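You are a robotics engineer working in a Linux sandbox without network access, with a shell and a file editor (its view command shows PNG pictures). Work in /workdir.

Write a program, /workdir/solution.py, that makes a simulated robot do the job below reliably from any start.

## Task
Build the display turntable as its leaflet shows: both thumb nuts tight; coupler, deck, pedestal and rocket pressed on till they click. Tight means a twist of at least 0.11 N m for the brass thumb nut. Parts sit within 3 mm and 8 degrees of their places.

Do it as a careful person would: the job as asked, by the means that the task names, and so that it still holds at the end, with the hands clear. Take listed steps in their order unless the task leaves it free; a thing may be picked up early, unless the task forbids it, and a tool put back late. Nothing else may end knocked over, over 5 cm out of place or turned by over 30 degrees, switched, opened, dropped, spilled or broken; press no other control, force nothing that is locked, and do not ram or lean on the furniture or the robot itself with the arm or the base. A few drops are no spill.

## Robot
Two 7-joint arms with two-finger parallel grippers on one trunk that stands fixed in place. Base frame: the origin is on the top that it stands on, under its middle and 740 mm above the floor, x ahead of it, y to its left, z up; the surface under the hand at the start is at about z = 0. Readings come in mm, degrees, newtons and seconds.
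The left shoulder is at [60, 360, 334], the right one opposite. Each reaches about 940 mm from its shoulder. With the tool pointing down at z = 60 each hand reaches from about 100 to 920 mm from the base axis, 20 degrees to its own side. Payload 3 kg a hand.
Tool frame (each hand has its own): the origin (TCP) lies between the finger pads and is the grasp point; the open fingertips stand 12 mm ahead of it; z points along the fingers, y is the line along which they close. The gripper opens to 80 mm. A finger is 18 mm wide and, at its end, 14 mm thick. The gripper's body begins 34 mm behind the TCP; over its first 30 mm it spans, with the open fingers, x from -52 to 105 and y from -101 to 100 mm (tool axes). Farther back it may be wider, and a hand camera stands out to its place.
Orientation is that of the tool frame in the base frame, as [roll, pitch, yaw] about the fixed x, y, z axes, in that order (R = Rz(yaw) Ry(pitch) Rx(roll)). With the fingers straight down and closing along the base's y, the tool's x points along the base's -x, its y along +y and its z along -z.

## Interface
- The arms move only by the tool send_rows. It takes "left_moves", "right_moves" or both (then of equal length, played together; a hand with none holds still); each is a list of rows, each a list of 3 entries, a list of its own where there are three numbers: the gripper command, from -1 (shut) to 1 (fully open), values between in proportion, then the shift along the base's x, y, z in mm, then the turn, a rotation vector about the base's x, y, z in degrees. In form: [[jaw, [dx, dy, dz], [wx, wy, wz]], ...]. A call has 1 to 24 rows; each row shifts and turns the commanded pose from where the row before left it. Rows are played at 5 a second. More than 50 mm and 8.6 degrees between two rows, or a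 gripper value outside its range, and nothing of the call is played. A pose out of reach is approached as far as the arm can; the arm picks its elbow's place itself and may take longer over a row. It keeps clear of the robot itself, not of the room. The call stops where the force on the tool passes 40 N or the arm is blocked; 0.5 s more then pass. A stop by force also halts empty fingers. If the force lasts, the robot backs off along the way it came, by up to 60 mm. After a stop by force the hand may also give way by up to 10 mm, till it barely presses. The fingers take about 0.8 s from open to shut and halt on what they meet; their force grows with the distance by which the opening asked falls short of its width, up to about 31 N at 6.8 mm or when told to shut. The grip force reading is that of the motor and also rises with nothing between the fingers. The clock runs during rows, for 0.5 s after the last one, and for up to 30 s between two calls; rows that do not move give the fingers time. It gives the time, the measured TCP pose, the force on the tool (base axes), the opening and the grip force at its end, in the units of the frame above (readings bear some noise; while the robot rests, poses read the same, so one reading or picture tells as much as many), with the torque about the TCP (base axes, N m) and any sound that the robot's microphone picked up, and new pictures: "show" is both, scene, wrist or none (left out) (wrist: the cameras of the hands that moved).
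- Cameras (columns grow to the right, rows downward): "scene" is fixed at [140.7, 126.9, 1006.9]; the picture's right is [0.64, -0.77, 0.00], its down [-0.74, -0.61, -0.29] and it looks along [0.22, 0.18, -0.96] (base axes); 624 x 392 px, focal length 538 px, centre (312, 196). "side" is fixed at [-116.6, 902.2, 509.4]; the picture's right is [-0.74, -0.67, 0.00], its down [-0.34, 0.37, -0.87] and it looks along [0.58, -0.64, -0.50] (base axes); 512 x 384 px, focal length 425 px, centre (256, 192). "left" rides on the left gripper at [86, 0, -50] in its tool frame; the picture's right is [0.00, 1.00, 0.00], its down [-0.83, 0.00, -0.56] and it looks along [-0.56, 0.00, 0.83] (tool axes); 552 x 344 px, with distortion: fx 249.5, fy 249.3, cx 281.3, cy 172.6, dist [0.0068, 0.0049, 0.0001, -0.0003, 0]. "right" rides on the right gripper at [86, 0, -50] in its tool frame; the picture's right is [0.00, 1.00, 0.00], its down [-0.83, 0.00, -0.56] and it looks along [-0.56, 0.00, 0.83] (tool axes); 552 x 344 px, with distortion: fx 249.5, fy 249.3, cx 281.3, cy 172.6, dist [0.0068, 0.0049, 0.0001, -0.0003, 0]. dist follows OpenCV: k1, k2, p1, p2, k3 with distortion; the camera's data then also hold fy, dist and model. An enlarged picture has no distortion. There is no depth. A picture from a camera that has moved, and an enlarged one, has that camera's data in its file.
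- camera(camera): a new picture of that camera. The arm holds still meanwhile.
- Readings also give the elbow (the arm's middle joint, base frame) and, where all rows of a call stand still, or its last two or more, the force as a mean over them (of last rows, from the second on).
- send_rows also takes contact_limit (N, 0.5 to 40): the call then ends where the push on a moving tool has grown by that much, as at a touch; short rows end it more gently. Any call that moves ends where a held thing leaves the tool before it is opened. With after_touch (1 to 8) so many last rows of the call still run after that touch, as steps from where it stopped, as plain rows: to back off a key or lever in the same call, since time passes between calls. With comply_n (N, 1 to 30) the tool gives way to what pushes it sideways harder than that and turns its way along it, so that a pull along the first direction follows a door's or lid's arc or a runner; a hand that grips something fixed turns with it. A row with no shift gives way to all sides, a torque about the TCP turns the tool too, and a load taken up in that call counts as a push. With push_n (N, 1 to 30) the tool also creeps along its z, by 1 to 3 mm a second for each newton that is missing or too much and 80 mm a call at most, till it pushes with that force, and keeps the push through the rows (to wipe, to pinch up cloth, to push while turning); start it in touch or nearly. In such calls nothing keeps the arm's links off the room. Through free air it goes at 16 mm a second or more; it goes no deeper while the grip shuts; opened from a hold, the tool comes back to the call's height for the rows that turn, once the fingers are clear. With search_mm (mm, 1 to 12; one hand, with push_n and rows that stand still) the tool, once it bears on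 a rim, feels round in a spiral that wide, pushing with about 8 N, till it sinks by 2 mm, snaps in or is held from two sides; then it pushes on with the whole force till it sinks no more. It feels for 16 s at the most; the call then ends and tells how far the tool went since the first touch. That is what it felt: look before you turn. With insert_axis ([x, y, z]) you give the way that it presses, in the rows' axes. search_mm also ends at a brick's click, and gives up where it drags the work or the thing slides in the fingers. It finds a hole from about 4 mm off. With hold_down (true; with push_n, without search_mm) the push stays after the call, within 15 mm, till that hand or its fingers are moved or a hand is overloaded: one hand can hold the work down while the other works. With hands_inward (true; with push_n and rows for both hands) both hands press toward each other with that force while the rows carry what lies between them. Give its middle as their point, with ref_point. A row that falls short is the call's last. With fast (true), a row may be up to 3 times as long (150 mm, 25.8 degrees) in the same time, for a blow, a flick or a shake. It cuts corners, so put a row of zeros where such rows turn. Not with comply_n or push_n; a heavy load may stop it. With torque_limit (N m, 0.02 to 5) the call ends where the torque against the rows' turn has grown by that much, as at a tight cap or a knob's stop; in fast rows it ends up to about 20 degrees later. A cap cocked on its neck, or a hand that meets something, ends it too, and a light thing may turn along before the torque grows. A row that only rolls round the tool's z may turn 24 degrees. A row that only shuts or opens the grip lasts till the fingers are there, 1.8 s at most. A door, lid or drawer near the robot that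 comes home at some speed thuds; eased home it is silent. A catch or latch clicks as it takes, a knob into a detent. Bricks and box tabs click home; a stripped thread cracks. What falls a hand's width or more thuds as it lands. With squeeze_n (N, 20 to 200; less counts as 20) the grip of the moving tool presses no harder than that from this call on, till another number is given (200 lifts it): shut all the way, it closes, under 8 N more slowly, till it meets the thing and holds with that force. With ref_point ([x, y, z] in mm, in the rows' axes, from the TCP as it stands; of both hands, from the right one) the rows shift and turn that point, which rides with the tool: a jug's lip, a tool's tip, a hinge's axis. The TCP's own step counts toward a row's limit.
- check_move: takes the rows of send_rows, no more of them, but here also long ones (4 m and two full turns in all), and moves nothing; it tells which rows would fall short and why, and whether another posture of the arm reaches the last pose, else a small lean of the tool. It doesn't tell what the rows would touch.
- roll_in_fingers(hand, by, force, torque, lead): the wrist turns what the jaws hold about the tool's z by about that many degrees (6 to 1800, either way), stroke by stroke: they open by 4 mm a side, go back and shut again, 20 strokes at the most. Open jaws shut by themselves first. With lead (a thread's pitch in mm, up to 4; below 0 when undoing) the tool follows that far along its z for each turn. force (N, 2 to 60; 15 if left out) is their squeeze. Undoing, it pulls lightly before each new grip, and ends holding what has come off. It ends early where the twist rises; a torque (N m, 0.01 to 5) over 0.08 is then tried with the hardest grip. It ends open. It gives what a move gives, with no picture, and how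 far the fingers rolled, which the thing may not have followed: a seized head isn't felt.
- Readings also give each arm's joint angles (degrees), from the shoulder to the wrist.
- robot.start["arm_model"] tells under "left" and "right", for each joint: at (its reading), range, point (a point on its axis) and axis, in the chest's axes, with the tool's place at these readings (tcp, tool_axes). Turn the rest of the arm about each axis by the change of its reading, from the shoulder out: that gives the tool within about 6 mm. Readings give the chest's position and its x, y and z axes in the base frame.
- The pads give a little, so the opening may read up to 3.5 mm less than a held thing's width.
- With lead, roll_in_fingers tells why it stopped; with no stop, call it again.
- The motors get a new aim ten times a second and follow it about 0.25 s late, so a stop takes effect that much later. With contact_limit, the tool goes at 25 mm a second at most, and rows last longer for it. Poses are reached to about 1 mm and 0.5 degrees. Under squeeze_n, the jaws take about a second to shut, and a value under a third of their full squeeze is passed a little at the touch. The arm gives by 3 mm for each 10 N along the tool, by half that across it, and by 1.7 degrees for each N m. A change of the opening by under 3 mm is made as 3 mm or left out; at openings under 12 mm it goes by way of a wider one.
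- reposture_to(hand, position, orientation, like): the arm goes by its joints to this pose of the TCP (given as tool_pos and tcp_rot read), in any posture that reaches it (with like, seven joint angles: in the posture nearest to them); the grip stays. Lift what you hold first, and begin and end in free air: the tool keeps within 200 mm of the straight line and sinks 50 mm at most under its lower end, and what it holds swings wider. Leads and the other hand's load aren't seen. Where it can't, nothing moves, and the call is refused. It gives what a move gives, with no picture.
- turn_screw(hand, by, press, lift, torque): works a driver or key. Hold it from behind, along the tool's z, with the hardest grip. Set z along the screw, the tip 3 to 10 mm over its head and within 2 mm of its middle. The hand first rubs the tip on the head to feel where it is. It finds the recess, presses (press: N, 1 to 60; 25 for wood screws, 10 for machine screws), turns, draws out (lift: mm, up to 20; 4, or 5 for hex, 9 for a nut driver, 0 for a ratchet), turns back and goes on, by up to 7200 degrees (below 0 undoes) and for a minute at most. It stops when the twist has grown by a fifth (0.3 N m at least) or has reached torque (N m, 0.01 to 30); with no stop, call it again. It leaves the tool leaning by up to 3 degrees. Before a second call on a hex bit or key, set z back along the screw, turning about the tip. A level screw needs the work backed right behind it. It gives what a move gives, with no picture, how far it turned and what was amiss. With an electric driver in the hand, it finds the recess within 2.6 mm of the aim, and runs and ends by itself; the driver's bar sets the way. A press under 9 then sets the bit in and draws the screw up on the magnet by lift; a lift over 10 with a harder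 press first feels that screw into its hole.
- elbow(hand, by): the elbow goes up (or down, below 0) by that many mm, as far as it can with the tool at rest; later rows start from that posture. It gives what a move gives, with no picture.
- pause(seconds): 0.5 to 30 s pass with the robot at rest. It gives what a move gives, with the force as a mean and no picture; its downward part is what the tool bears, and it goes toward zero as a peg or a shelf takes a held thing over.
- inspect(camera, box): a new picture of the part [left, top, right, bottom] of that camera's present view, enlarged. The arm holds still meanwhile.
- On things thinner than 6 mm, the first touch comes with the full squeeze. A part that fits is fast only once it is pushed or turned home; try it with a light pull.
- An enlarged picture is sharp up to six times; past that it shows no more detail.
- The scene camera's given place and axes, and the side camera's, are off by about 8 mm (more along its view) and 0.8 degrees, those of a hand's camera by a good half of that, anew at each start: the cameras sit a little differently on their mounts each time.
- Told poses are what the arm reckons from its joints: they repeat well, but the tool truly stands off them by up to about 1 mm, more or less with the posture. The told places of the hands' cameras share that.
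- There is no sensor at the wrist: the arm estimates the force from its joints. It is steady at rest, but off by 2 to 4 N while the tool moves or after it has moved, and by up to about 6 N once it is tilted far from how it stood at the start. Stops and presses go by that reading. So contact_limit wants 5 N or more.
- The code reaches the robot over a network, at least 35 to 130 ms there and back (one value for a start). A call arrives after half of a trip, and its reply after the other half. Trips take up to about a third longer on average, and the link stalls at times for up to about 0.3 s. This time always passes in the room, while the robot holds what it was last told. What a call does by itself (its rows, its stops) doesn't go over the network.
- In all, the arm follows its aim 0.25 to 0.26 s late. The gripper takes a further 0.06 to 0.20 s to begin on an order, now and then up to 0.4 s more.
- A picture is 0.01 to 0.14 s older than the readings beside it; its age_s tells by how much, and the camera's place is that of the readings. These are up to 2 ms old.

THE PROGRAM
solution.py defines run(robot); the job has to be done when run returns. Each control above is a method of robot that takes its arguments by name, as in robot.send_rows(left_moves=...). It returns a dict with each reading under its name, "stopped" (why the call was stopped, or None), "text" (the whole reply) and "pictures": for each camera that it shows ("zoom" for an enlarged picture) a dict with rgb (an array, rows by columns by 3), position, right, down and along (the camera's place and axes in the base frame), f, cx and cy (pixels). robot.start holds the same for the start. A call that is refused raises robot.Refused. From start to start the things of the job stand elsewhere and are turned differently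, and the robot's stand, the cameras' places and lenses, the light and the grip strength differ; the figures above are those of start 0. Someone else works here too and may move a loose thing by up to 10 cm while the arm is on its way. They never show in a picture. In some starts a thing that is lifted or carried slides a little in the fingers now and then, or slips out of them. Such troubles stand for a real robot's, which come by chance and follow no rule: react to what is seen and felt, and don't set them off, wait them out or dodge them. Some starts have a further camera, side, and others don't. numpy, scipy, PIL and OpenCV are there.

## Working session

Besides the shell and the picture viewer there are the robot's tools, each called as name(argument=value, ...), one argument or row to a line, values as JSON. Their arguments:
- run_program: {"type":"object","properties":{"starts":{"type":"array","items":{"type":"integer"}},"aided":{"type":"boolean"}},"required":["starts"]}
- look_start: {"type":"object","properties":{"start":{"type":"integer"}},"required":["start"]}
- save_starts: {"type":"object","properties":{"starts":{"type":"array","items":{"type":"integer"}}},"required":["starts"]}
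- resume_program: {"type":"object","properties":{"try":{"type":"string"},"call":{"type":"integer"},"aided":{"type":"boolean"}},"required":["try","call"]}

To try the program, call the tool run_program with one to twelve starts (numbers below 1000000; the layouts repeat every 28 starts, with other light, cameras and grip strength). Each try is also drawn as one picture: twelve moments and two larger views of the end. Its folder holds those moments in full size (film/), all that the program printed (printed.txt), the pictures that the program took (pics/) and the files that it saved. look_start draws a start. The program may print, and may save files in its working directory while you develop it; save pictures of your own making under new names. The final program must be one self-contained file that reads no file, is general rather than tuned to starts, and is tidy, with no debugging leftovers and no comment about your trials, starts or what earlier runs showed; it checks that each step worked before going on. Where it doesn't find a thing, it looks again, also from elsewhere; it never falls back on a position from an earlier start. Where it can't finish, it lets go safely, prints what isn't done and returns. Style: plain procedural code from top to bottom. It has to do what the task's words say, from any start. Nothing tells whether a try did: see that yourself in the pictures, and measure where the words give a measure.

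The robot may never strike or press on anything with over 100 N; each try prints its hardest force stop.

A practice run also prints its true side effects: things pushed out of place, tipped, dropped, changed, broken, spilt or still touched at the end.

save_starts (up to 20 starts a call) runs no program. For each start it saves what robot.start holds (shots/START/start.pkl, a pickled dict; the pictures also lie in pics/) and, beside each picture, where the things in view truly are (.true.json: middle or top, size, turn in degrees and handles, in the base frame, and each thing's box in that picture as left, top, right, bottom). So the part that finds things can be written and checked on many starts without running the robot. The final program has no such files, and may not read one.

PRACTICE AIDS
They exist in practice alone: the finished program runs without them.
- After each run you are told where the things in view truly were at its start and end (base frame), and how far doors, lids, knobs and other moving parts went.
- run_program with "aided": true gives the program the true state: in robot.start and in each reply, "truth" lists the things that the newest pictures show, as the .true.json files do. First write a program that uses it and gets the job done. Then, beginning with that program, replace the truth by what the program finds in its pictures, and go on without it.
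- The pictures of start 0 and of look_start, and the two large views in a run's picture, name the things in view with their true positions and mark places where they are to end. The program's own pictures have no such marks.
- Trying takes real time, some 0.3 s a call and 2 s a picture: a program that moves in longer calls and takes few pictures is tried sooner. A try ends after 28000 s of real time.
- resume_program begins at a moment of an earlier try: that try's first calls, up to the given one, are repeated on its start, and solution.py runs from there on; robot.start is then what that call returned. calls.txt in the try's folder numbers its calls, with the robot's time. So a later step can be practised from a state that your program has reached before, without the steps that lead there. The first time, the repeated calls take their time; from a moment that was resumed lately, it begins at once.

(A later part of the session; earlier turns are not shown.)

```bash
cd /workdir; cat src/h_motion.py src/i_looking.py
```

```text
# ---------------------------------------------------------------- moving

STILL = (0, 0, 0)
PARKING_PLACE = (400, -500, 425)


def call(cell, control, **arguments):
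    """Use one of the robot's controls, keep what it reads and hears, and notice a part that has got away."""
    try:
        reply = getattr(cell.robot, control)(**arguments)
    except cell.robot.Refused as refusal:
        raise RuntimeError(f"{control} was refused: {refusal}") from refusal
    cell.now.update(reply)
    cell.heard += reply["text"].partition("heard:")[2].partition("\n")[0]
    cell.at_rest = control in ("pause", "inspect")
    log_call(cell, control, arguments, reply)  #dbg
    if cell.held and ("left the tool" in reply["text"] or cell.now["left_opening"] < cell.held.grip.width - 4.5):
        name, cell.held, cell.stale, cell.aim = cell.held.name, None, True, tool_now(cell)
        raise RuntimeError(f"the {name} has slipped out of the fingers")
    return reply


def tool_now(cell, hand="left"):
    turn = Rotation.from_euler("xyz", cell.now[hand + "_tcp_rot"], degrees=True)
    return frame(cell.now[hand + "_tool_pos"], turn.as_rotvec(degrees=True))


def row(opening, shift=STILL, turn=STILL):
    return [float(np.clip(opening / 40 - 1, -1, 1)), [float(v) for v in shift], [float(v) for v in turn]]


def play(cell, rows, **options):
    """Play these rows with the left hand; tells whether it was not stopped."""
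    return not any(call(cell, "send_rows", left_moves=rows[k:k + 24], **options)["stopped"] for k in range(0, len(rows), 24))


def set_jaws(cell, opening):
    cell.opening = opening
    if abs(opening - cell.now["left_opening"]) > 1:
        play(cell, [row(opening)])


def move(cell, pose, step=30, touch=None):
    """Go straight to the pose; with `touch`, stop at a push of so many newtons. Tells whether the hand got there."""
    shift, turn = pose[:3, 3] - cell.aim[:3, 3], turn_of(pose @ inv(cell.aim))
    if norm(shift) < 0.01 and norm(turn) < 0.01:
        return True
    count = int(max(norm(shift) / step, norm(turn) / 7)) + 1
    played = play(cell, [row(cell.opening, shift / count, turn / count)] * count, **({"contact_limit": touch} if touch else {}))
    distance, angle = apart(tool_now(cell), pose)
    arrived = played and distance < 3 and angle < 2.5
    cell.aim = pose if arrived else tool_now(cell)
    log("   off aim", vec(tool_now(cell) @ inv(frame(pose[:3, 3]) @ frame(turn=turn_of(pose))))[3:], tool_now(cell)[:3, 3] - pose[:3, 3], arrived)  #dbg
    return arrived


def push(cell, force, **options):
    """Bear straight down with this force."""
    play(cell, [row(cell.opening)] * 4, push_n=force, insert_axis=[0, 0, -1], **options)
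    cell.aim = tool_now(cell)


def load_points(cell):
    """A few points of what the hand holds, in the tool frame."""
    if not cell.held:
        return np.zeros((0, 3))
    corners = cell.held.shape.corners
    return moved(cell.held.hold, corners[::max(1, len(corners) // 24)])


def swing(cell, joints, halvings=4):
    """One move by the joints. With a load the robot refuses moves that tilt it on the way, so these are cut in halves."""
    pose = links(joints[None])[3][0]
    orientation = Rotation.from_matrix(pose[:3, :3]).as_euler("xyz", degrees=True)
    try:
        call(cell, "reposture_to", hand="left", position=pose[:3, 3].tolist(), orientation=orientation.tolist(), like=joints.tolist())
    except RuntimeError as trouble:
        cell.aim = cell.entry = cell.hover = tool_now(cell)
        if not isinstance(trouble.__cause__, cell.robot.Refused):
            raise
        log("refused", joints_now(cell).round(), joints.round(), halvings, trouble)  #dbg
        if not (halvings and cell.held):
            cell.refused.append(joints)
            raise
        swing(cell, (joints_now(cell) + joints) / 2, halvings - 1)
        return swing(cell, joints, halvings - 1)
    distance, angle = apart(tool_now(cell), pose)
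    cell.aim = cell.entry = cell.hover = pose if distance < 3 else tool_now(cell)
    if distance > 20 or angle > 10:
        cell.refused.append(joints)
        raise RuntimeError("the arm has stopped short")


def travel(cell, goal):
    """Take the arm through free air to this posture."""
    for joints in route(goal, surroundings(cell), load_points(cell)):
        swing(cell, joints)


def hover_over(cell, way):
    cell.goal = way.pose
    travel(cell, way.joints)
    cell.hover = way.hover
    if not move(cell, way.hover):
        raise RuntimeError("the hand can't get over its goal")


def lift(cell):
    """Go straight up, slowly at first, to the height at which the hand hovered."""
    for height, step in ((min(cell.aim[2, 3] + 16, cell.hover[2, 3]), 6), (cell.hover[2, 3], 20)):
        if height > cell.aim[2, 3] + 2:
            move(cell, raised(cell.aim, height - cell.aim[2, 3]), step)


def leave(cell):
    """Go up and out the way the hand came."""
    lift(cell)
    move(cell, cell.entry, step=20)


def park_right_hand(cell):
    """Take the right hand, which is not needed, up and out of the way."""
    shift = PARKING_PLACE - tool_now(cell, "right")[:3, 3] - 90 * UP
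    count = int(norm(shift) / 40) + 1
    call(cell, "send_rows", right_moves=[row(WIDE_OPEN, 30 * UP)] * 3)
    call(cell, "send_rows", right_moves=[row(WIDE_OPEN, shift / count)] * count)


# ---------------------------------------------------------------- looking with the left hand's camera

# Where the camera stands to look over the whole top; each search goes on to the next list.
STATIONS = [[(370, y, 470) for y in (660, 420, 180, -60)], [(440, y, 430) for y in (-120, 90, 300, 510, 720)],
            [(330, y, 520) for y in (760, 530, 280, 40)]]
SURVEY_BOXES = [(138, 0, 414, 184), (138, 160, 414, 344)]
FINGER_BOX, FINGER_OPENING = (120, 170, 440, 344), 50


def take_view(cell, box=None):
    """A picture from the hand at rest: of this part of what its camera sees, or of all."""
    if not cell.at_rest:
        call(cell, "pause", seconds=0.5)
    box = [int(side) for side in ((0, 0, *cell.lens.size) if box is None else box)]
    picture, tool = call(cell, "inspect", camera="left", box=box)["pictures"]["zoom"], tool_now(cell)
    screens = [(finger_shape(cell.now["left_opening"]), tool)] + ([(cell.held.shape, tool @ cell.held.hold)] if cell.held else [])
    return SimpleNamespace(
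        tool=tool, camera=tool @ cell.mount, f=picture["f"], centre=np.array([picture["cx"], picture["cy"]]) - 0.5, screens=screens,
        size=np.array(picture["rgb"].shape[1::-1]), image=cv2.GaussianBlur(np.float32(picture["rgb"]), (0, 0), 0.8) * cell.gains)


def close_view(cell, point, radius):
    """An enlarged picture of what lies within this radius of the point."""
    lens, seen = cell.lens, moved(inv(tool_now(cell) @ cell.mount), point)
    depth = max(seen[2], 40)
    half = lens.size / 2 * np.clip(2 * radius * lens.f / depth / lens.size[1], 1 / 6, 1)
    middle = np.clip(seen[:2] / depth * lens.f + lens.centre, half, lens.size - half)
    return take_view(cell, np.r_[middle - half, middle + half])


def point_camera(cell, target, distance, pitch=10, yaw=0):
    """Bring the camera this far from the target, with the hand as near to this yaw as the arm allows."""
    around, options = surroundings(cell), []
    for turn, flatter, farther in product(range(-150, 181, 30), (0, 20), (0, 60)):
        pose = pointing_down(STILL, yaw + turn, pitch - flatter)
        pose[:3, 3] = target - moved(pose @ cell.mount, (distance + farther) * UP)
        joints = postures(pose)
        if len(joints):
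            cost = posture_cost(joints, arm_room(joints, around, True, load_points(cell)), around)
            options.append(SimpleNamespace(cost=cost.min() + abs(turn) + 2 * flatter + farther, joints=joints[cost.argmin()]))
    if not cheapest(options):
        raise RuntimeError("the camera can't be brought to where it would see")
    travel(cell, cheapest(options).joints)


def go_to_station(cell, station):
    point_camera(cell, station * (1 - UP), station[2], pitch=34)


def survey(cell):
    """Pictures of the whole top, from other places than the last time."""
    views, cell.surveys = [], cell.surveys + 1
    for station in STATIONS[(cell.surveys - 1) % len(STATIONS)]:
        go_to_station(cell, station)
        if not cell.held:
            set_jaws(cell, WIDE_OPEN)
        views += [take_view(cell, box) for box in SURVEY_BOXES]
    for view in views:
        read_colours(view)
    return views


def finger_marks(opening):
    """The lines on the fingers that face the camera: each tip, and both borders of the light side."""
    lines = [((3, 10.8), (8.5, 10.8)), ((9.55, 7), (9.55, -5)), ((14.35, 6), (14.35, -4))]
    marks = [(np.array([(8.75, side * (opening / 2 + y), z) for y, z in line]), np.array([1.0, 0, 0])) for line in lines for side in (1, -1)]
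    return make_shape([(None, box((0, 1), (0, 1), (-101, -100)))], marks, 0.4)


def find_fingers(view, opening):
    """How far the dark fingertips stand, in the view, from where the camera's mount puts them."""
    dark_then_light = ([((y, 9.9), (y, 11.9)) for y in np.linspace(3, 8.5, 6)] + [((8.8, z), (10.3, z)) for z in np.linspace(-5, 7, 6)]
                       + [((6, z), (13, z)) for z in (-4, 1, 6)])
    steps, brightness, score = np.arange(-14, 14.1, 0.5), np.log(view.image.mean(2) + 6), 0
    shifts = box(steps, steps, steps)
    for pair, side in product(dark_then_light, (1, -1)):
        pixels = [project(view, moved(view.tool, shifts + (8.75, side * (opening / 2 + y), z))) for y, z in pair]
        dark, light = (brightness[tuple(np.int32(np.clip(each + 0.5, 0, view.size - 1)).T[::-1])] for each in pixels)
        score = score + np.clip(light - dark, -0.6, 0.6)
    return shifts[score.argmax()]


def calibrate_on_fingers(cell, view, shift=STILL):
    """Correct the camera's mount so that the fingers are seen where they are; gives how well they match."""
    view.camera, view.screens = view.tool @ cell.mount, []
    pose, share = fit([view], finger_marks(cell.now["left_opening"]), view.tool @ frame(shift), np.array([1.5, 1.5, 1.5, 0, 0, 0.7]), 1.2,
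                      view.tool[:3, :3], STILL)
    log("fingers", vec(inv(view.tool) @ pose), share); shot("fingers", view, [(finger_marks(cell.now["left_opening"]), pose)])  #dbg
    if share > 0.4:
        cell.mount = inv(pose) @ view.camera
    return share


def prepare_camera(cell):
    """Set the camera's colours by the wooden top, and its place on the hand by the fingers."""
    for station in (STATIONS[0][2], STATIONS[0][1], STATIONS[1][2]):
        go_to_station(cell, station)
        set_jaws(cell, FINGER_OPENING)
        cell.gains = cell.gains * white_balance([take_view(cell)])
        view = take_view(cell, FINGER_BOX)
        if calibrate_on_fingers(cell, view, find_fingers(view, cell.now["left_opening"])) > 0.4:
            cell.calibrated = True
            return
    raise RuntimeError("the hand's camera doesn't show the fingers")


def level_camera(cell):
    """Turn the camera's mount till the plinth, seen from close by, lies level."""
    view = close_view(cell, moved(cell.plinth.pose, TOP * UP), 110)
    set_jaws(cell, FINGER_OPENING)
    fingers = take_view(cell, FINGER_BOX)
    for _ in range(2):
        view.camera = view.tool @ cell.mount
        pose, share = fit([view], cell.plinth.shape, cell.plinth.pose, np.array([6, 6, 3, 1, 1, 2]), 6)
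        eye, tilt = view.camera[:3, 3], np.degrees(cross(pose[:3, 2], UP))
        log("level", vec(pose), share)  #dbg
        if share < 0.5 or norm(tilt) > 2:
            raise RuntimeError("the plinth doesn't show clearly")
        levelling = frame(eye, tilt) @ frame(-eye)
        cell.mount, cell.plinth.pose = inv(view.tool) @ levelling @ view.camera, levelling @ pose
        calibrate_on_fingers(cell, fingers)


def find_plinth(cell, views):
    """Find the plinth in the survey, then look closely for its exact pose and for which way round it stands."""
    plinth, before = cell.plinth, cell.plinth.pose
    for found in detect(views, {"plinth": plinth.shape})[:2]:
        plinth.pose = found.pose
        point_camera(cell, moved(plinth.pose, TOP * UP), 270)
        view = take_view(cell)
        plinth.pose = fit([view], plinth.shape, plinth.pose, np.array([6, 6, 3, 0, 0, 3]), 10)[0]
        view = close_view(cell, moved(plinth.pose, TOP * UP), 110)
        fits = [fit([view], plinth.shape, plinth.pose @ spin(turn), np.array([2, 2, 2, 0.5, 0.5, 1]), 3) for turn in (0, 90, 180, 270)]
        pose, share = max(fits, key=lambda entry: entry[1] - apart(entry[0], before)[1] / 9000)
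        plinth.pose = frame(turn=np.degrees(cross(pose[:3, 2], UP))) @ pose
        plinth.pose[:3, 3] = pose[:3, 3]
        log("plinth", vec(plinth.pose), [round(s, 2) for _, s in fits], true_of(cell, plinth)); shot("plinth", view, [(plinth.shape, pose)])  #dbg
        if share > 0.45:
            return
    plinth.pose = before
    raise RuntimeError("the plinth is not to be seen")


def track_plinth(cell, motions=(np.eye(4),)):
    """Bring the plinth's pose up to date from where the hand is; tells whether it was seen near where one of these motions takes it."""
    plinth, view = cell.plinth, take_view(cell)
    fits = [fit([view], plinth.shape, plinth.pose @ motion, np.array([4, 4, 0.7, 0, 0, 3]), 6) for motion in motions]
    pose, share = max(fits, key=lambda entry: entry[1])
    log("track", vec(pose), round(share, 2), true_of(cell, plinth), true_nuts()); shot("track", view, [(plinth.shape, pose)])  #dbg
    if share > 0.4:
        plinth.pose = pose
    return share > 0.4


def refresh(cell, views):
    """Bring what is known of the loose things up to date with these views: first what others may lie on, then the rest."""
    wanted = [step.name for step in cell.steps if not step.turns]
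    for names in ({"rack"} | {"deck"} & set(wanted), set(wanted) - {"deck"}):
        for thing in [thing for thing in cell.things if thing.name in names]:
            showing = [view for view in views if in_sight(view, thing, cell.things)]
            if showing:
                seen = judged(showing, thing)
                thing.pose, thing.sureness = seen.pose, seen.sureness
                log_thing("lost" if seen.sureness < 0.2 else "kept", cell, thing)  #dbg
        cell.things = [thing for thing in cell.things if thing.sureness > 0.2]
        for thing in detect(views, {name: SHAPES[name] for name in sorted(names)}, cell.things):
            if thing.sureness > 0.35 or sum(other.name == thing.name for other in cell.things) < wanted.count(thing.name):
                cell.things.append(thing)
                log_thing("new", cell, thing)  #dbg
        for view in views if "rack" in names else ():
            rub_out_racks(view, cell.things)


def take_stock(cell, views):
    """Work out from a survey where everything stands, and where the top is bare."""
    for view in views:
        view.camera = view.tool @ cell.mount
    cell.things = [cell.plinth] + (find_leaflets(views, cell.plinth.pose[0, 3] + 90) or [t for t in cell.things if t.name == "leaflet"])
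    log("leaflets", [vec(t.pose) for t in cell.things[1:]])  #dbg
    refresh(cell, views)
    cell.ground, cell.stale = open_ground(views, surroundings(cell).points), False
    log_missing(cell)  #dbg


def look_over(cell):
    views = survey(cell)
    find_plinth(cell, views)
    if cell.first_place is None:
        level_camera(cell)
        cell.first_place = cell.plinth.pose
    take_stock(cell, views)
    return views


def open_wide(cell):
    """Take empty fingers out of the camera's way, if there is room."""
    around = changed(surroundings(cell), opening=WIDE_OPEN)
    if not cell.held and hand_room(around.points, cell.aim, WIDE_OPEN) > 4 and arm_room(around.joints[None], around) > 0:
        set_jaws(cell, WIDE_OPEN)


def look_around(cell):
    """See what lies under the hand."""
    open_wide(cell)
    view = take_view(cell)
    read_colours(view)
    refresh(cell, [view])
    shot("around", view, [(t.shape, t.pose) for t in cell.things])  #dbg


def study(cell, thing):
    """Look at a doubtful part from several sides. Gives it as it really lies, or None if it is no such part."""
    cell.things, views = [other for other in cell.things if other is not thing], []
    for pitch, yaw in ((20, 0), (-5, 70), (-5, -70)):
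        point_camera(cell, middle_of(thing), max(220, 3.5 * thing.shape.radius), pitch, yaw)
        set_jaws(cell, WIDE_OPEN)
        views.append(close_view(cell, middle_of(thing), 1.3 * thing.shape.radius + 20))
        read_colours(views[-1])
        rub_out_racks(views[-1], cell.things)
        for other in cell.things:
            if other.name != "rack" and KINDS[other.name].colour == KINDS[thing.name].colour:
                block_out(views[-1], other.shape, other.pose)
    seen = in_any_pose(views, thing)
    dump_study(cell, thing, views, seen)  #dbg
    level = toppled(seen.name, seen.pose, floor_at(views[0], project(views[0], middle_of(seen)), cell.things))
    angle = apart(level, seen.pose)[1] if KINDS[seen.name].symmetry else abs(lean_of(level) - lean_of(seen.pose))
    if angle < 6 and abs(moved(level, seen.shape.middle) - middle_of(seen))[2] < 3:
        seen.pose = frame((middle_of(seen) - moved(level, seen.shape.middle)) * (1 - UP)) @ level
    log_thing(f"study {seen.share:.2f}", cell, seen)  #dbg
    if seen.share < 0.3 or seen.sureness < 0.12:
        return None
    cell.things.append(seen)
    return seen


def measure_hold(cell):
    """See how the part really sits in the fingers; tells whether it was seen there."""
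    part = cell.held
    view = close_view(cell, moved(tool_now(cell) @ part.hold, part.shape.middle), 1.2 * part.shape.radius)
    view.screens, pads = view.screens[:1], moved(inv(part.hold), PAD * UP)
    loose, grooved = np.array([2, 0.3, 2, 0.7, 4, 1.5]), np.array([0.4, 0.3, 2, 0.4, 0.7, 3 if KINDS[part.name].symmetry else 0])

    def fitted(slide, spread):
        return fit([view], part.shape, view.tool @ slide @ part.hold, spread, 2.5, view.tool[:3, :3], pads)

    pose, share = fitted(np.eye(4), loose if part.grip.closing or slant_of(part.hold) > 5 else grooved)
    if share < 0.55:
        slides = [frame((x, 0, z + PAD), (0, turn, 0)) @ frame(-PAD * UP) for x, z, turn in product((0, 4, -4), (0, 4, 8, -3), (0, 12, -12))]
        other, best = max((fitted(slide, loose) for slide in slides), key=lambda entry: entry[1])
        pose, share = (other, best) if best > share + 0.08 else (pose, share)
    log("hold", part.name, vec(inv(view.tool) @ pose @ inv(part.hold)), round(share, 2)); shot("hold", view, [(part.shape, pose)])  #dbg
    if share > 0.3:
        part.hold = inv(view.tool) @ pose
    return share > 0.3


def sharpen_on(cell, seat, radius):
    """Shift the plinth's pose till what lies round this seat matches exactly."""
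    plinth = cell.plinth
    view = close_view(cell, moved(plinth.pose @ seat, STILL), radius)
    pose, share = fit([view], plinth.shape, plinth.pose, np.array([0.7, 0.7, 0, 0, 0, 0]), 1.5)
    log("sharpen", (pose - plinth.pose)[:3, 3], round(share, 2)); shot("sharpen", view, [(plinth.shape, pose), *view.screens[1:]])  #dbg
    if share > 0.4:
        plinth.pose = pose


def seen_on_seat(cell, name, seat, heights):
    """The pose of a part on or above its seat, or None if it isn't to be seen there from any side."""
    shape, plinth, tracked = SHAPES[name], cell.plinth, True
    under = joined([(SHAPES["plinth"], np.eye(4))] + [(SHAPES[other], at) for other, at in cell.built if at is not seat])
    middle, spread = shape.middle + np.mean(heights) * UP, np.array([0.4, 0.4, 2, 0, 0, 4 if KINDS[name].symmetry else 0])
    for yaw in (None, 0, 90, -90):
        if yaw is not None:
            leave(cell)
            if not tracked:
                look_over(cell)
            point_camera(cell, moved(plinth.pose @ seat, middle), 220, yaw=yaw)
        tracked = track_plinth(cell)
        if tracked:
            view = close_view(cell, moved(plinth.pose @ seat, middle), 1.2 * shape.radius + 0.5 * max(heights))
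            fits = [fit([view], shape, raised(plinth.pose @ seat, height), spread, 2, screens=[(under, plinth.pose)]) for height in heights]
            pose, share = max(fits, key=lambda entry: entry[1])
            log("seen", name, vec(inv(plinth.pose @ seat) @ pose), [round(s, 2) for _, s in fits], true_of(cell, thing_at(name, pose))); shot("seen", view, [(shape, pose)], [(under, plinth.pose)])  #dbg
            if share > 0.4:
                return pose
    return None
```

```bash
cd /workdir; cat src/j_handling.py src/y_debug.py src/z_drop.py; cat rs.py t44.py
```

```text
# ---------------------------------------------------------------- handling the parts

MOST_FAILURES = 8  # in one step
# Where to try, in turn, when a part comes down on the rim of its seat.
PECKS = [(0, 0, 0)] * 2 + [moved(spin(turn), (radius, 0, 0)) for radius, count in ((0.55, 6), (1.1, 10)) for turn in np.arange(0, 360, 360 / count)]


def shove(cell, way, what):
    """Come down beside something and push it along the top."""
    set_jaws(cell, way.opening)
    hover_over(cell, way)
    cell.stale = True
    descend(cell, way.pose, what)
    move(cell, frame(way.shift) @ way.pose, step=3, touch=14)
    move(cell, way.pose, step=10)
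    leave(cell)


def choose(cell, step):
    """A loose part for this step and the grasp for it. The top is searched again if none is known, and room is made if need be."""
    def doubt(thing):
        return apart(thing.pose, cell.plinth.pose)[0] / 1200 - thing.sureness

    for looks in range(5):
        views, stuck = look_over(cell) if cell.stale else [], []
        loose, careful = sorted((thing for thing in cell.things if thing.name == step.name), key=doubt), looks or step.name in cell.doubted
        for count, thing in enumerate(chain(loose, suspects(views, step.name, cell.things))):
            thing = study(cell, thing) if careful or count >= len(loose) else thing
            if thing:
                dump(cell)  #dbg
                grasp = plan_grasp(cell, thing, step.seat)
                log_thing(f"plan {grasp and (round(grasp.cost), grasp.direct, vec(grasp.pose), grasp.joints.round())}", cell, thing)  #dbg
                if grasp:
                    return thing, grasp
                stuck.append(thing)
        way = careful and stuck and (plan_shove(cell, stuck[0], step.seat) or plan_nudge(cell, stuck[0]))
        if way:
            log("shove", vec(way.pose), way.shift, way.opening)  #dbg
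            shove(cell, way, step.name)
        cell.stale = True
    raise RuntimeError(f"no {step.name} is to be seen where the hand could take it")


def descend(cell, pose, what):
    """Bring the open fingers down round something, feeling the way."""
    move(cell, raised(pose, 40), step=5, touch=12)
    if not move(cell, pose, step=5, touch=9) and apart(tool_now(cell), pose)[0] > 2.5:
        raise RuntimeError(f"something is in the way of the fingers at the {what}")


def still_there(cell, thing, grasp):
    """Look at the thing from above. Gives it with the tool pose for the grasp, or None if it or its neighbours are not as expected."""
    def here(other):
        return other is thing or other.name == thing.name and norm(middle_of(other) - middle_of(thing)) < 0.7 * thing.shape.radius

    hold, before = inv(grasp.pose) @ thing.pose, changed(thing)
    look_around(cell)
    view = close_view(cell, middle_of(thing), 1.2 * thing.shape.radius + 8)
    read_colours(view)
    rub_out_racks(view, cell.things)
    seen = max(judged([view], thing), judged([view], before), key=lambda each: each.share)
    log_thing(f"close {seen.share:.2f}", cell, seen); shot("close", view, [(seen.shape, seen.pose)])  #dbg
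    cell.things = [other for other in cell.things if not here(other)]
    if seen.share > 0.15:
        cell.things.append(seen)
    if seen.share < (0.3 if thing.name in cell.doubted else 0.5) or seen.sureness < 0.12:
        cell.doubted.add(thing.name)
        return None
    pose = seen.pose @ inv(hold)
    distance, angle = apart(pose, grasp.pose)
    room = hand_room(surroundings(cell, seen).points, pose, grasp.grip.opening, RISE)
    return (seen, pose) if distance < 12 and angle < 15 and room > 0.8 else None


def pick_up(cell, step):
    """Take a part for this step; tells whether it is held so that it can go straight onto its seat."""
    for _ in range(5):
        thing, grasp = choose(cell, step)
        set_jaws(cell, grasp.grip.opening)
        hover_over(cell, grasp)
        found = still_there(cell, thing, grasp)
        set_jaws(cell, grasp.grip.opening)
        if found:
            break
        leave(cell)
    else:
        raise RuntimeError(f"the {step.name} is never where it was seen")
    thing, pose = found
    descend(cell, pose, step.name)
    set_jaws(cell, 0)
    if not grasp.grip.width - 3.6 < cell.now["left_opening"] < grasp.grip.widest + 1.5:
        set_jaws(cell, grasp.grip.opening)
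        raise RuntimeError(f"the fingers have not closed on the {step.name} as they should")
    cell.things = [other for other in cell.things if other is not thing]
    cell.held = SimpleNamespace(**vars(thing), grip=grasp.grip, hold=hold_at(pose, grasp.grip, thing))
    leave(cell)
    return grasp.direct


def let_go(cell, opening):
    """Open the fingers and draw the hand up off the part."""
    cell.held = None
    set_jaws(cell, opening)
    lift(cell)


def set_down(cell, step):
    """Put the held part on a bare spot of the top."""
    part = cell.held
    for _ in range(4):
        measure_hold(cell)
        dump(cell)  #dbg
        way = plan_set_down(cell, part, part.hold, part.grip.release, step.seat)
        if not way:
            break
        log("set down", vec(way.pose), way.joints.round(), bool(way.onward))  #dbg
        hover_over(cell, way)
        look_around(cell)
        points = surroundings(cell).points
        nearest = norm(points[:, :2] - moved(way.pose @ part.hold, part.shape.middle)[:2], axis=1).min()
        if nearest > way.radius + 3 and hand_room(points, way.pose, way.opening, RISE) > 0.8:
            move(cell, raised(way.pose, 7), step=5, touch=9)
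            move(cell, raised(way.pose, -3), step=1, touch=6)
            if tool_now(cell)[2, 3] < way.pose[2, 3] + 8:
                let_go(cell, way.opening)
                cell.things.append(way.result)
                look_around(cell)
                return leave(cell)
            cell.failed.append(way.pose)
        leave(cell)
    raise RuntimeError(f"there is no place to put the {part.name} down")


def hover_over_seat(cell, step):
    """Bring the held part over its seat, wherever the plinth now stands; gives the seat, turned as suits the arm."""
    part = cell.held
    for _ in range(3):
        way = plan_mount(cell, surroundings(cell), part.name, step.seat, part.hold, part.grip.release)
        if not way:
            break
        log("mount", vec(way.pose), way.joints.round(), round(way.cost))  #dbg
        hover_over(cell, way)
        if not measure_hold(cell) or slant_of(part.hold) > KINDS[part.name].most_slant + 6:
            break
        if not track_plinth(cell):
            leave(cell)
            look_over(cell)
        else:
            pose = cell.plinth.pose @ way.seat @ inv(part.hold)
            distance, angle = apart(pose, way.pose)
            if distance < 15 and angle < 10 and hand_room(surroundings(cell).points, pose, part.grip.release, RISE) > 0.5:
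                return way.seat
            leave(cell)
    raise RuntimeError(f"the {part.name} can't be brought to its seat as it is held")


def press_on(cell, seat):
    """Lower the held part onto its seat and push it down; tells whether it was felt or heard to go home."""
    part, known = cell.held, KINDS[cell.held.name]

    def above(height, aside=STILL):
        return frame(aside + height * UP) @ cell.plinth.pose @ seat @ inv(part.hold)

    def gap():
        return tool_now(cell)[2, 3] - above(0)[2, 3]

    def on_rim():
        return gap() > known.depth - 2

    move(cell, above(min(known.depth + 22, gap())))
    for count, aside in enumerate(PECKS):
        if count % 6 < 2 and count < 13:
            move(cell, above(known.depth + 7), step=5, touch=9)
            measure_hold(cell)
            track_plinth(cell)
            sharpen_on(cell, raised(seat, known.depth), max(24, part.shape.radius))
        else:
            move(cell, raised(cell.aim, 5))
        move(cell, above(known.depth + 2.5, aside), step=5)
        cell.heard = ""
        move(cell, above(-1.5, aside), step=1, touch=7)
        log("gap", round(gap(), 1), "of", known.depth, "peck", count)  #dbg
        if not on_rim():
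            break
    else:
        move(cell, raised(cell.aim, 5))
        move(cell, above(known.depth + 1), step=5)
        push(cell, 8, search_mm=3)
        log("gap after search", round(gap(), 1))  #dbg
    if on_rim():
        raise RuntimeError(f"the {part.name} doesn't go onto its seat")
    for force in (8, 14, 22, 30, 30) if known.clicks else (8, 14):
        if not ("snap" in cell.heard if known.clicks else gap() < 1.2):
            push(cell, force)
            log("gap at", force, round(gap(), 1), cell.heard)  #dbg
    return "snap" in cell.heard if known.clicks else gap() < 2.2


def note_built(cell, built):
    """Keep this list of (name, seat) as what is on the plinth, and make it part of the plinth's model."""
    cell.built, pieces = built, [("plinth", np.eye(4)), *built]
    cell.plinth.shape = joined([(SHAPES[name], seat) for name, seat in pieces])
    cell.plinth.tops = [(half_x, half_y, seat[2, 3] + height) for name, seat in pieces for half_x, half_y, height in KINDS[name].tops]


def install(cell, step):
    """Fetch a part, take it anew if need be, put it on its seat, and see that it sits there."""
    for _ in range(4):
        if pick_up(cell, step):
            break
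        set_down(cell, step)
    else:
        raise RuntimeError(f"there is no grasp that brings the {step.name} to its seat")
    seat = hover_over_seat(cell, step)
    home = press_on(cell, seat)
    let_go(cell, cell.held.grip.release)
    open_wide(cell)
    note_built(cell, cell.built + [(step.name, seat)])
    pose = None
    try:
        pose = seen_on_seat(cell, step.name, seat, np.arange(0, KINDS[step.name].depth + 3, 3))
    finally:
        home = home and pose is not None and apart(pose, cell.plinth.pose @ seat)[0] < 4.5
        if not home:
            note_built(cell, cell.built[:-1])
            cell.things += [] if pose is None else [thing_at(step.name, pose, 2)]
            cell.stale = pose is None
    if not home:
        raise RuntimeError(f"the {step.name} is not home on its seat")


def turned_along(cell, seat):
    """How far the plinth has turned with the nut on this seat since it was last seen."""
    before = cell.plinth.pose
    track_plinth(cell, [seat @ spin(-angle) @ inv(seat) for angle in range(0, 21, 4)])
    return -turn_of(cell.plinth.pose @ inv(before))[2]


def twist_firmly(cell, seat, start):
    """Turn the nut on a little with the hardest grip; tells whether it holds so fast that it takes the plinth along."""
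    set_jaws(cell, 0)
    track_plinth(cell)
    turned = 0
    for angle in (8, 16, 24):
        if turned < 2.5:
            move(cell, start @ spin(angle))
            turned += turned_along(cell, seat)
    log("twist", angle, turned)  #dbg
    set_jaws(cell, NUT_OPENING)
    move(cell, start)
    return turned >= 2.5


def turn_till_tight(cell, seat, start):
    """Turn the nut by short strokes till the wrist has felt the torque twice, or till the loose plinth gives way to it."""
    felt = 0
    for _ in range(40):
        reply = call(cell, "roll_in_fingers", hand="left", by=18, force=60, torque=NUT_TORQUE, lead=THREAD_PITCH)
        cell.aim, stopped = tool_now(cell), "twist" in (reply["stopped"] or "")
        felt += stopped
        move(cell, start)
        if turned_along(cell, seat) > 4 or stopped and twist_firmly(cell, seat, start) or felt == 2:
            return True
    return False


def tighten(cell, step):
    """Spin the nut down its stud, then turn it till it is tight."""
    way = plan_strokes(cell, cell.plinth.pose @ step.seat)
    if not way:
        raise RuntimeError("the fingers have no room to turn the nut")
    log("strokes", way.sweep, vec(way.pose), way.joints.round())  #dbg
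    on_plinth = inv(cell.plinth.pose) @ way.pose
    set_jaws(cell, NUT_OPENING)
    hover_over(cell, way)
    open_wide(cell)
    if not track_plinth(cell):
        cell.stale = True
        raise RuntimeError("the plinth is not where it was")
    sharpen_on(cell, step.seat, 24)
    start = cell.plinth.pose @ on_plinth
    set_jaws(cell, NUT_OPENING)
    descend(cell, start, "nut")
    while step.free_turn >= 24:
        count = min(way.sweep, step.free_turn) // 24
        step.free_turn -= 24 * count
        if not play(cell, [row(0), *[row(0, turn=-24 * UP)] * count, row(NUT_OPENING), *[row(NUT_OPENING, turn=24 * UP)] * count]):
            raise RuntimeError("the hand was stopped while it spun the nut")
    track_plinth(cell)
    tight = turn_till_tight(cell, step.seat, start)
    lift(cell)
    open_wide(cell)
    note_built(cell, [(name, step.seat if name == "nut" and apart(seat, step.seat)[0] < 9 else seat) for name, seat in cell.built])
    pose = seen_on_seat(cell, "nut", step.seat, (0, 2, 4))
    if not tight or pose is None or (inv(cell.plinth.pose @ step.seat) @ pose)[2, 3] > 1.5:
        raise RuntimeError("the nut has not come tight")


def free_hand(cell, step):
    """Get the hand up and empty, wherever the last step has left it."""
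    if apart(cell.aim, tool_now(cell))[0] > 2 or apart(cell.aim, tool_now(cell))[1] > 2:
        cell.aim = tool_now(cell)
    if not cell.held:
        set_jaws(cell, cell.opening or cell.now["left_opening"] + 7)
    leave(cell)
    if cell.held:
        set_down(cell, step)


def start_cell(robot):
    """All that the program knows and keeps track of."""
    lens = robot.start["pictures"]["left"]
    camera = frame(lens["position"], Rotation.from_matrix(np.c_[lens["right"], lens["down"], lens["along"]]).as_rotvec(degrees=True))
    plinth = thing_at("plinth", frame((0, 0, -999)))
    cell = SimpleNamespace(
        robot=robot, now=dict(robot.start), heard="", at_rest=True, opening=WIDE_OPEN, held=None,
        goal=np.eye(4), failed=[], doubted=set(), refused=[np.full(7, 999)],
        lens=SimpleNamespace(f=lens["f"], centre=np.array([lens["cx"], lens["cy"]]), size=np.array(lens["rgb"].shape[1::-1])),
        gains=np.ones(3, np.float32), calibrated=False, surveys=0, stale=True,
        plinth=plinth, first_place=None, things=[plinth], built=[], steps=leaflet_steps())
    cell.aim = cell.entry = cell.hover = tool_now(cell)
    cell.mount = inv(cell.aim) @ camera
    return cell


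def run(robot):
    cell = start_cell(robot)
    park_right_hand(cell)
    while cell.steps and len(cell.failed) < MOST_FAILURES:
        step = cell.steps[0]
        log("=====", step.name, step.turns, cell.now["time"])  #dbg
        try:
            free_hand(cell, step)
            if not cell.calibrated:
                prepare_camera(cell)
            if cell.stale:
                look_over(cell)
            (tighten if step.turns else install)(cell, step)
            cell.steps, cell.failed = cell.steps[1:], []
        except RuntimeError as trouble:
            print(f"Trouble: {trouble}.")
            log("TROUBLE", trouble)  #dbg
            cell.failed.append(cell.goal)
            cell.doubted.add(step.name)
    try:
        free_hand(cell, step)
        go_to_station(cell, STATIONS[0][2])
    except RuntimeError as trouble:
        print(f"Trouble: {trouble}.")
    left = [("tightening a " if step.turns else "") + step.name for step in cell.steps]
    print("Not done: " + ", ".join(left) + "." if left else "The turntable is built.")


import time as _time, pickle as _pickle, os as _os
np.set_printoptions(precision=2, suppress=True, linewidth=250)
_D = SimpleNamespace(log=None, n=0, truth=[], calls=0, t0=_time.time())
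def vec(T): return np.r_[T[:3, 3], turn_of(T)]
def log(*a):
    if _D.log is None: _D.log = open('log.txt', 'w')
    print(*a, file=_D.log, flush=True)
def log_call(cell, control, arguments, reply):
    _D.calls += 1
    if reply.get('truth') and reply.get('pictures'): _D.truth = reply['truth']; _D.all = getattr(_D, 'all', {}); _D.all.update({(t['name'], tuple(t['centre'])): t for t in reply['truth']})
    if control in ('pause', 'inspect'): return
    n = cell.now; opts = {k: v for k, v in arguments.items() if k in ('contact_limit', 'push_n', 'search_mm', 'by')}
    extra = '; '.join(l[:170] for l in reply['text'].split('\n') if not l.startswith(('left_', 'right_', 'chest', 'time', 'left j', 'right j')))
    like = f" dq {np.abs(np.array(arguments['like']) - n['left_joint angles']).max():.0f} dp {np.array(n['left_tool_pos']) - arguments['position']} q{np.round(n['left_joint angles'])} like{np.round(arguments['like'])}" if 'like' in arguments else ''
    log(f"  #{_D.calls} t{n['time']} r{_time.time() - _D.t0:.0f} {control[:4]}{len(arguments.get('left_moves', ''))}{opts or ''} {n['left_tool_pos']} {n['left_tcp_rot']} F{n['left_ft_force']} w{n['left_opening']} g{n['left_grip_force']}{like} {extra}")
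def true_of(cell, thing):
    m = middle_of(thing); c = [(norm(m[:2] - t['centre'][:2]), k) for k, t in enumerate(_D.truth) if t['name'].endswith(thing.name)]
    if not c: return 'T?'
    t = _D.truth[min(c)[1]]
    return f"T{t['centre']} y{t.get('yaw')} t{t.get('tilt')} d{min(c)[0]:.1f}"
def log_thing(what, cell, thing):
    if what == 'kept': return
    log(what, thing.name, middle_of(thing), f"lean {lean_of(thing.pose):.0f} yaw {np.degrees(np.arctan2(thing.pose[1, 1], thing.pose[0, 1])) - 90:.0f} sure {thing.sureness:.2f}", true_of(cell, thing) if what[:4] != 'plan' else '')
def dump(cell):
    _pickle.dump(dict(things=[(t.name, t.pose, t.sureness) for t in cell.things], built=cell.built, ground=np.packbits(cell.ground), failed=cell.failed, refused=cell.refused, first=cell.first_place, joints=joints_now(cell), opening=cell.now['left_opening'], left=len(cell.steps), held=cell.held and (cell.held.name, cell.held.pose, cell.held.hold, cell.held.grip)), open(f'cell_{_D.calls:04d}.pkl', 'wb'))
def log_missing(cell):
    log('stock', sorted(f"{t.name}:{t.sureness:.2f}" for t in cell.things))
def shot(name, view, items, screens=()):
    _D.n += 1
    im = np.uint8(np.clip(view.image, 0, 255))[:, :, ::-1].copy()
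    for m, T in items:
        for a in outline(view, m, T, screens)[1]: im[int(a[1] + 0.5), int(a[0] + 0.5)] = (255, 0, 255)
    cv2.imwrite(f'dbg_{_D.calls:04d}_{name}.jpg', im, [cv2.IMWRITE_JPEG_QUALITY, 88])
    if name in ('hold', 'seen', 'close', 'sharpen'):
        _pickle.dump(dict(view={k: v for k, v in vars(view).items() if k in ('tool', 'camera', 'f', 'centre', 'size')}, poses=[T for _, T in items], call=_D.calls), open(f'dbg_{_D.calls:04d}_{name}.pkl', 'wb'))
def true_nuts():
    P = [t for t in _D.truth if t['name'].endswith('plinth')]
    return 'N' + str([(round(t['yaw'] - P[0]['yaw']) % 360, int(t['centre'][2])) for t in sorted(_D.truth, key=lambda t: t['centre'][0] + 0.4 * t['centre'][1]) if t['name'].endswith('nut') and t['centre'][2] > 45]) if P else ''
def dump_study(cell, thing, views, seen):
    m = middle_of(thing)
    _pickle.dump(dict(name=thing.name, pose=thing.pose, seen=seen.pose, things=[(t.name, t.pose) for t in cell.things], built=cell.built, opening=cell.now['left_opening'],
        truth=[t for t in _D.truth if t['name'].endswith(thing.name)], views=[dict(tool=v.tool, camera=v.camera, f=v.f, centre=v.centre, size=v.size, png=cv2.imencode('.png', np.uint8(np.clip(v.image + 0.5, 0, 255)))[1]) for v in views]), open(f'study_{_D.calls:04d}.pkl', 'wb'))


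MOST_FAILURES = 4
_D.others = []
for _n in ('nut', 'post', 'spacer'): KINDS[_n + '_'] = KINDS[_n]
def _mask(cell):
    for t in cell.things:
        if any(t.name == n and norm(middle_of(t)[:2] - m[:2]) < 9 for n, m in _D.others): t.name += '_'
_look_over = look_over
def look_over(cell):
    _D.all = {}
    try:
        views = _look_over(cell); _mask(cell); return views
    finally:
        log('LIES', [(t['centre'], t['yaw'], t['tilt']) for t in _D.all.values() if t['name'].endswith(getattr(_D, 'name', '?')) and 'tilt' in t and not any(norm(m[:2] - t['centre'][:2]) < 9 for n, m in _D.others)])
def drop(cell, rng):
    here = tool_now(cell)
    way = (cell.plinth.pose - here)[:3, 3] * (1, 1, 0) * rng.uniform(0, 0.6) + np.r_[rng.normal(0, 25, 2), 0]
    way *= min(1, 200 / norm(way))
    if norm(here[:2, 3] + way[:2] - SHOULDER[:2]) < 290: way = 60 * unit((here[:3, 3] - SHOULDER) * (1, 1, 0))
    way[2] = max(0, 175 - here[2, 3])
    n = max(4, int(norm(way) / 25)); turn = np.r_[rng.normal(0, 13, 2), rng.normal(0, 8)]; turn *= min(1, 7 * n / norm(turn))
    if here[2, 3] < 170: turn *= 0.3
    name, w, cell.held = cell.held.name, cell.held.grip.width + 16, None
    play(cell, [row(0 if k < n - 2 else w, way / n, turn / n) for k in range(n)] + [row(w)] * 3)
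    cell.opening, cell.stale = w, True
    cell.aim = cell.entry = cell.hover = tool_now(cell)
    log('DROP', name, tool_now(cell)[:3, 3])
def fetch(cell, step, any_grasp=False):
    cell.failed = []
    while len(cell.failed) < MOST_FAILURES:
        try:
            free_hand(cell, step)
            for _ in range(4):
                if pick_up(cell, step) or any_grasp:
                    if not measure_hold(cell): raise RuntimeError('hold not seen')
                    return True
                set_down(cell, step)
            raise RuntimeError('no direct grasp')
        except RuntimeError as trouble:
            log('TROUBLE', trouble); cell.failed.append(cell.goal); cell.doubted.add(step.name)
            if 'is to be seen' in str(trouble): break
    return False
def run(robot):
    cell = start_cell(robot)
    park_right_hand(cell); prepare_camera(cell); look_over(cell)
    rng = np.random.default_rng(int(abs(cell.plinth.pose[0, 3]) * 1000))
    out = ''
    for name in rng.permutation(['coupler', 'nut', 'motor', 'post', 'pedestal', 'rocket', 'spacer', 'nut', 'deck']):
        if _time.time() - _D.t0 > 3300: break
        _D.name = name = str(name); step = [s for s in cell.steps if s.name == name][0]; _D.others = []
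        for t in cell.things: t.name = t.name.rstrip('_')
        log('=====', name, False, cell.now['time'])
        cell.doubted = set()
        if not fetch(cell, step, True): out += f' {name[:3]}?'; continue
        _D.others = [(t.name, middle_of(t)) for t in cell.things if t.name == name]
        for rep in range(1 if name in ('deck', 'spacer', 'nut') else 2):
            try: drop(cell, rng)
            except RuntimeError: cell.stale = True
            cell.doubted.add(name)
            ok = fetch(cell, step); log('RECOVERED' if ok else 'GIVEUP', name, _D.truth and [(t['centre'], t.get('tilt')) for t in _D.truth if t['name'].endswith(name) and t['centre'][2] > 60], slant_of(cell.held.hold) if cell.held else '')
            out += f" {name[:3]}{'+' if ok else '-'}"
            if not ok or _time.time() - _D.t0 > 3300: break
        try: free_hand(cell, step)
        except RuntimeError as trouble:
            log('TROUBLE', trouble); cell.held = None; set_jaws(cell, 70); cell.stale = True
    print(out)
"replay study dumps"
from rc import *
FS=finger_shape(80)
def load_study(path):
    d=pickle.load(open(path,'rb')); things=[thing_at(n.rstrip('_'),T) for n,T in d['things']]; V=[]
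    for x in d['views']:
        v=SimpleNamespace(**x); v.image=np.float32(cv2.imdecode(x['png'],1)); v.screens=[(FS,v.tool)]; V.append(v)
    th=thing_at(d['name'],d['pose']); c=[(norm(middle_of(th)[:2]-t['centre'][:2]),k) for k,t in enumerate(d['truth'])]
    tr=d['truth'][min(c)[1]] if c and min(c)[0]<35 else None
    return V,th,things,tr,thing_at(d['name'],d['seen'])
def prep(V,th,things):
    for v in V:
        read_colours(v); rub_out_racks(v,things)
        for o in things:
            if o.name!='rack' and KINDS[o.name].colour==KINDS[th.name].colour: block_out(v,o.shape,o.pose)
def strip(V,th,seen,maps=1):
    ims=[draw(v,[(seen.shape,seen.pose)],1) for v in V]
    for v in V[:maps]: C=v.colours; ims.append(np.uint8(255*np.dstack([C[KINDS[th.name].colour],C['wood'],C['steel']+C['white']])*(0.3+0.7*v.clear[...,None])))
    return np.hstack([cv2.resize(im[:,104:448],(260,260),interpolation=cv2.INTER_AREA) for im in ims])
def right(seen,tr): return tr and abs(lean_of(seen.pose)-tr['tilt'])<7 and norm(middle_of(seen)[:2]-tr['centre'][:2])<4 or tr and seen.name=='spacer' and abs(180-lean_of(seen.pose)-tr['tilt'])<7
if __name__=='__main__':
    bad=[]; n=0; last=None
    for f in sorted(glob.glob('runs/045_*/study_*.pkl')):
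        V,th,things,tr,seen=load_study(f); n+=bool(tr)
        if tr and not right(seen,tr):
            key=(f[:18],th.name,tuple(tr['centre']))
            if key!=last: bad.append(f); print(f[14:],th.name,tr['centre'],tr['tilt'],'guess',middle_of(th).round(),round(lean_of(th.pose)),'seen',middle_of(seen).round(),round(lean_of(seen.pose)))
            last=key
    print(n); pickle.dump(bad,open('v/bad.pkl','wb'))
from rs import *
rows=[]
for k in sys.argv[1:]:
    V,th,things,tr,seen=load_study(f'runs/045_start{k[:3]}/study_{int(k[4:]):04d}.pkl'); prep(V,th,things); rows.append(strip(V,th,seen,2))
cv2.imwrite('v/a.png',np.vstack(rows))
```

```bash
cd /workdir; export OMP_NUM_THREADS=1 OPENBLAS_NUM_THREADS=1; cp -r src src_bak7; cat rc.py; cat dev.py; time python rs.py
```

```text
"rebuild a cell from a dump"
from rv import *
globals().update(load(*'abcdefghij'))
def cell_from(path):
    d=pickle.load(open(path,'rb')); things=[thing_at(n.rstrip('_'),T,s) for n,T,s in d['things']]
    cell=SimpleNamespace(things=things,plinth=things[0],ground=np.unpackbits(d['ground'])[:GROUND[...,0].size].reshape(GROUND.shape[:2])>0,failed=d['failed'],refused=d['refused'],first_place=d['first'],now={'left_joint angles':d['joints'],'left_opening':d['opening']},held=None)
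    if d['built']: note_built(cell,d['built'])
    if d['held']: n,T,h,g=d['held']; cell.held=SimpleNamespace(**vars(thing_at(n,T)),hold=h,grip=g)
    return cell
def dump_before(run,line):
    L=open(f'runs/{run}/log.txt').read().split('\n')[:line]; n=int([l for l in L if l.startswith('  #')][-1].split()[0][1:])
    return [f for f in sorted(glob.glob(f'runs/{run}/cell_*.pkl')) if int(f[-8:-4])<=n+4][-1]
SEATS={q.name:q.seat for q in leaflet_steps() if not q.turns}
import pickle,glob,time,sys
def load(*names):
    g={}
    exec('\n'.join(open(f).read() for f in sorted(glob.glob('src/*.py')) if f[4] in names),g); return g
globals().update(load(*'abc'))
np.set_printoptions(precision=2,suppress=True,linewidth=200)
def vec(T): return np.r_[T[:3,3],turn_of(T)]
def camT(p):
    T=np.eye(4); T[:3,:3]=Rotation.from_matrix(np.array([p['right'],p['down'],p['along']]).T).as_matrix(); T[:3,3]=p['position']; return T
def readT(r,h):
    T=np.eye(4); T[:3,:3]=Rotation.from_euler('xyz',r[h+'_tcp_rot'],degrees=True).as_matrix(); T[:3,3]=r[h+'_tool_pos']; return T
def mkview(p,fix=np.eye(4)):
    return SimpleNamespace(told=camT(p),camera=camT(p)@fix,f=p['f'],centre=np.array([p['cx'],p['cy']])-0.5,rgb=p['rgb'],size=np.array(p['rgb'].shape[1::-1]),image=cv2.GaussianBlur(p['rgb'].astype(np.float32),(0,0),0.8),screens=[])
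def draw(view,items,scale=2,screens=()):
    im=cv2.resize(np.uint8(view.image)[:,:,::-1],None,fx=scale,fy=scale,interpolation=cv2.INTER_CUBIC)
    for m,T in items:
        for a in (outline(view,m,T,screens)[1]+0.5)*scale-0.5: cv2.circle(im,(int(a[0]*16),int(a[1]*16)),8,(255,0,255),-1,cv2.LINE_AA,4)
    return im
RUNS=sorted(glob.glob('runs/03[12]_*'))
280/study_0391.pkl pedestal [454.0, 270.0, 17.0] 131 guess [464. 247.  17.] 131 seen [442. 270.  34.] 85
283/study_0613.pkl post [484.0, 416.0, 10.0] 90 guess [481. 403.  10.] 90 seen [472. 418.   8.] 16
283/study_0668.pkl post [489.0, 427.0, 21.0] 0 guess [490. 432.  21.] 0 seen [492. 434.  18.] 24
284/study_0124.pkl nut [456.0, 24.0, 78.0] 179 guess [456.  24.   6.] 180 seen [456.  24.   2.] 1
284/study_0470.pkl spacer [493.0, 262.0, 10.0] 0 guess [512. 279.   6.] 90 seen [512. 279.   5.] 90
285/study_0165.pkl nut [397.0, 169.0, 7.0] 180 guess [394. 168.   6.] 0 seen [396. 168.   1.] 1
285/study_0214.pkl nut [436.0, 227.0, 77.0] 176 guess [431. 228.   6.] 0 seen [435. 226.   0.] 2
286/study_0249.pkl post [220.0, -65.0, 14.0] 90 guess [221. -64.  14.] 90 seen [222. -61.  20.] 9
286/study_0533.pkl nut [402.0, 194.0, 7.0] 180 guess [401. 193.   6.] 180 seen [402. 194.   5.] 102
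286/study_0666.pkl nut [442.0, 358.0, 7.0] 180 guess [440. 362.   9.] 90 seen [441. 357.   2.] 1
287/study_0633.pkl motor [363.0, -25.0, 18.0] 0 guess [364. -24.  17.] 0 seen [357. -17.   9.] 99
293/study_0088.pkl motor [336.0, 318.0, 18.0] 0 guess [333. 316.  17.] 0 seen [329. 314.   5.] 128
298/study_0084.pkl post [473.0, 204.0, 10.0] 90 guess [473. 203.  10.] 90 seen [472. 202.  12.] 77
298/study_0271.pkl motor [259.0, 270.0, 18.0] 0 guess [259. 270.  17.] 0 seen [259. 264.  10.] 72
304/study_0690.pkl pedestal [440.0, -133.0, 17.0] 131 guess [ 424. -142.   22.] 90 seen [ 442. -133.   21.] 117
140
real	0m4.093s
user	0m4.012s
sys	0m0.072s
```

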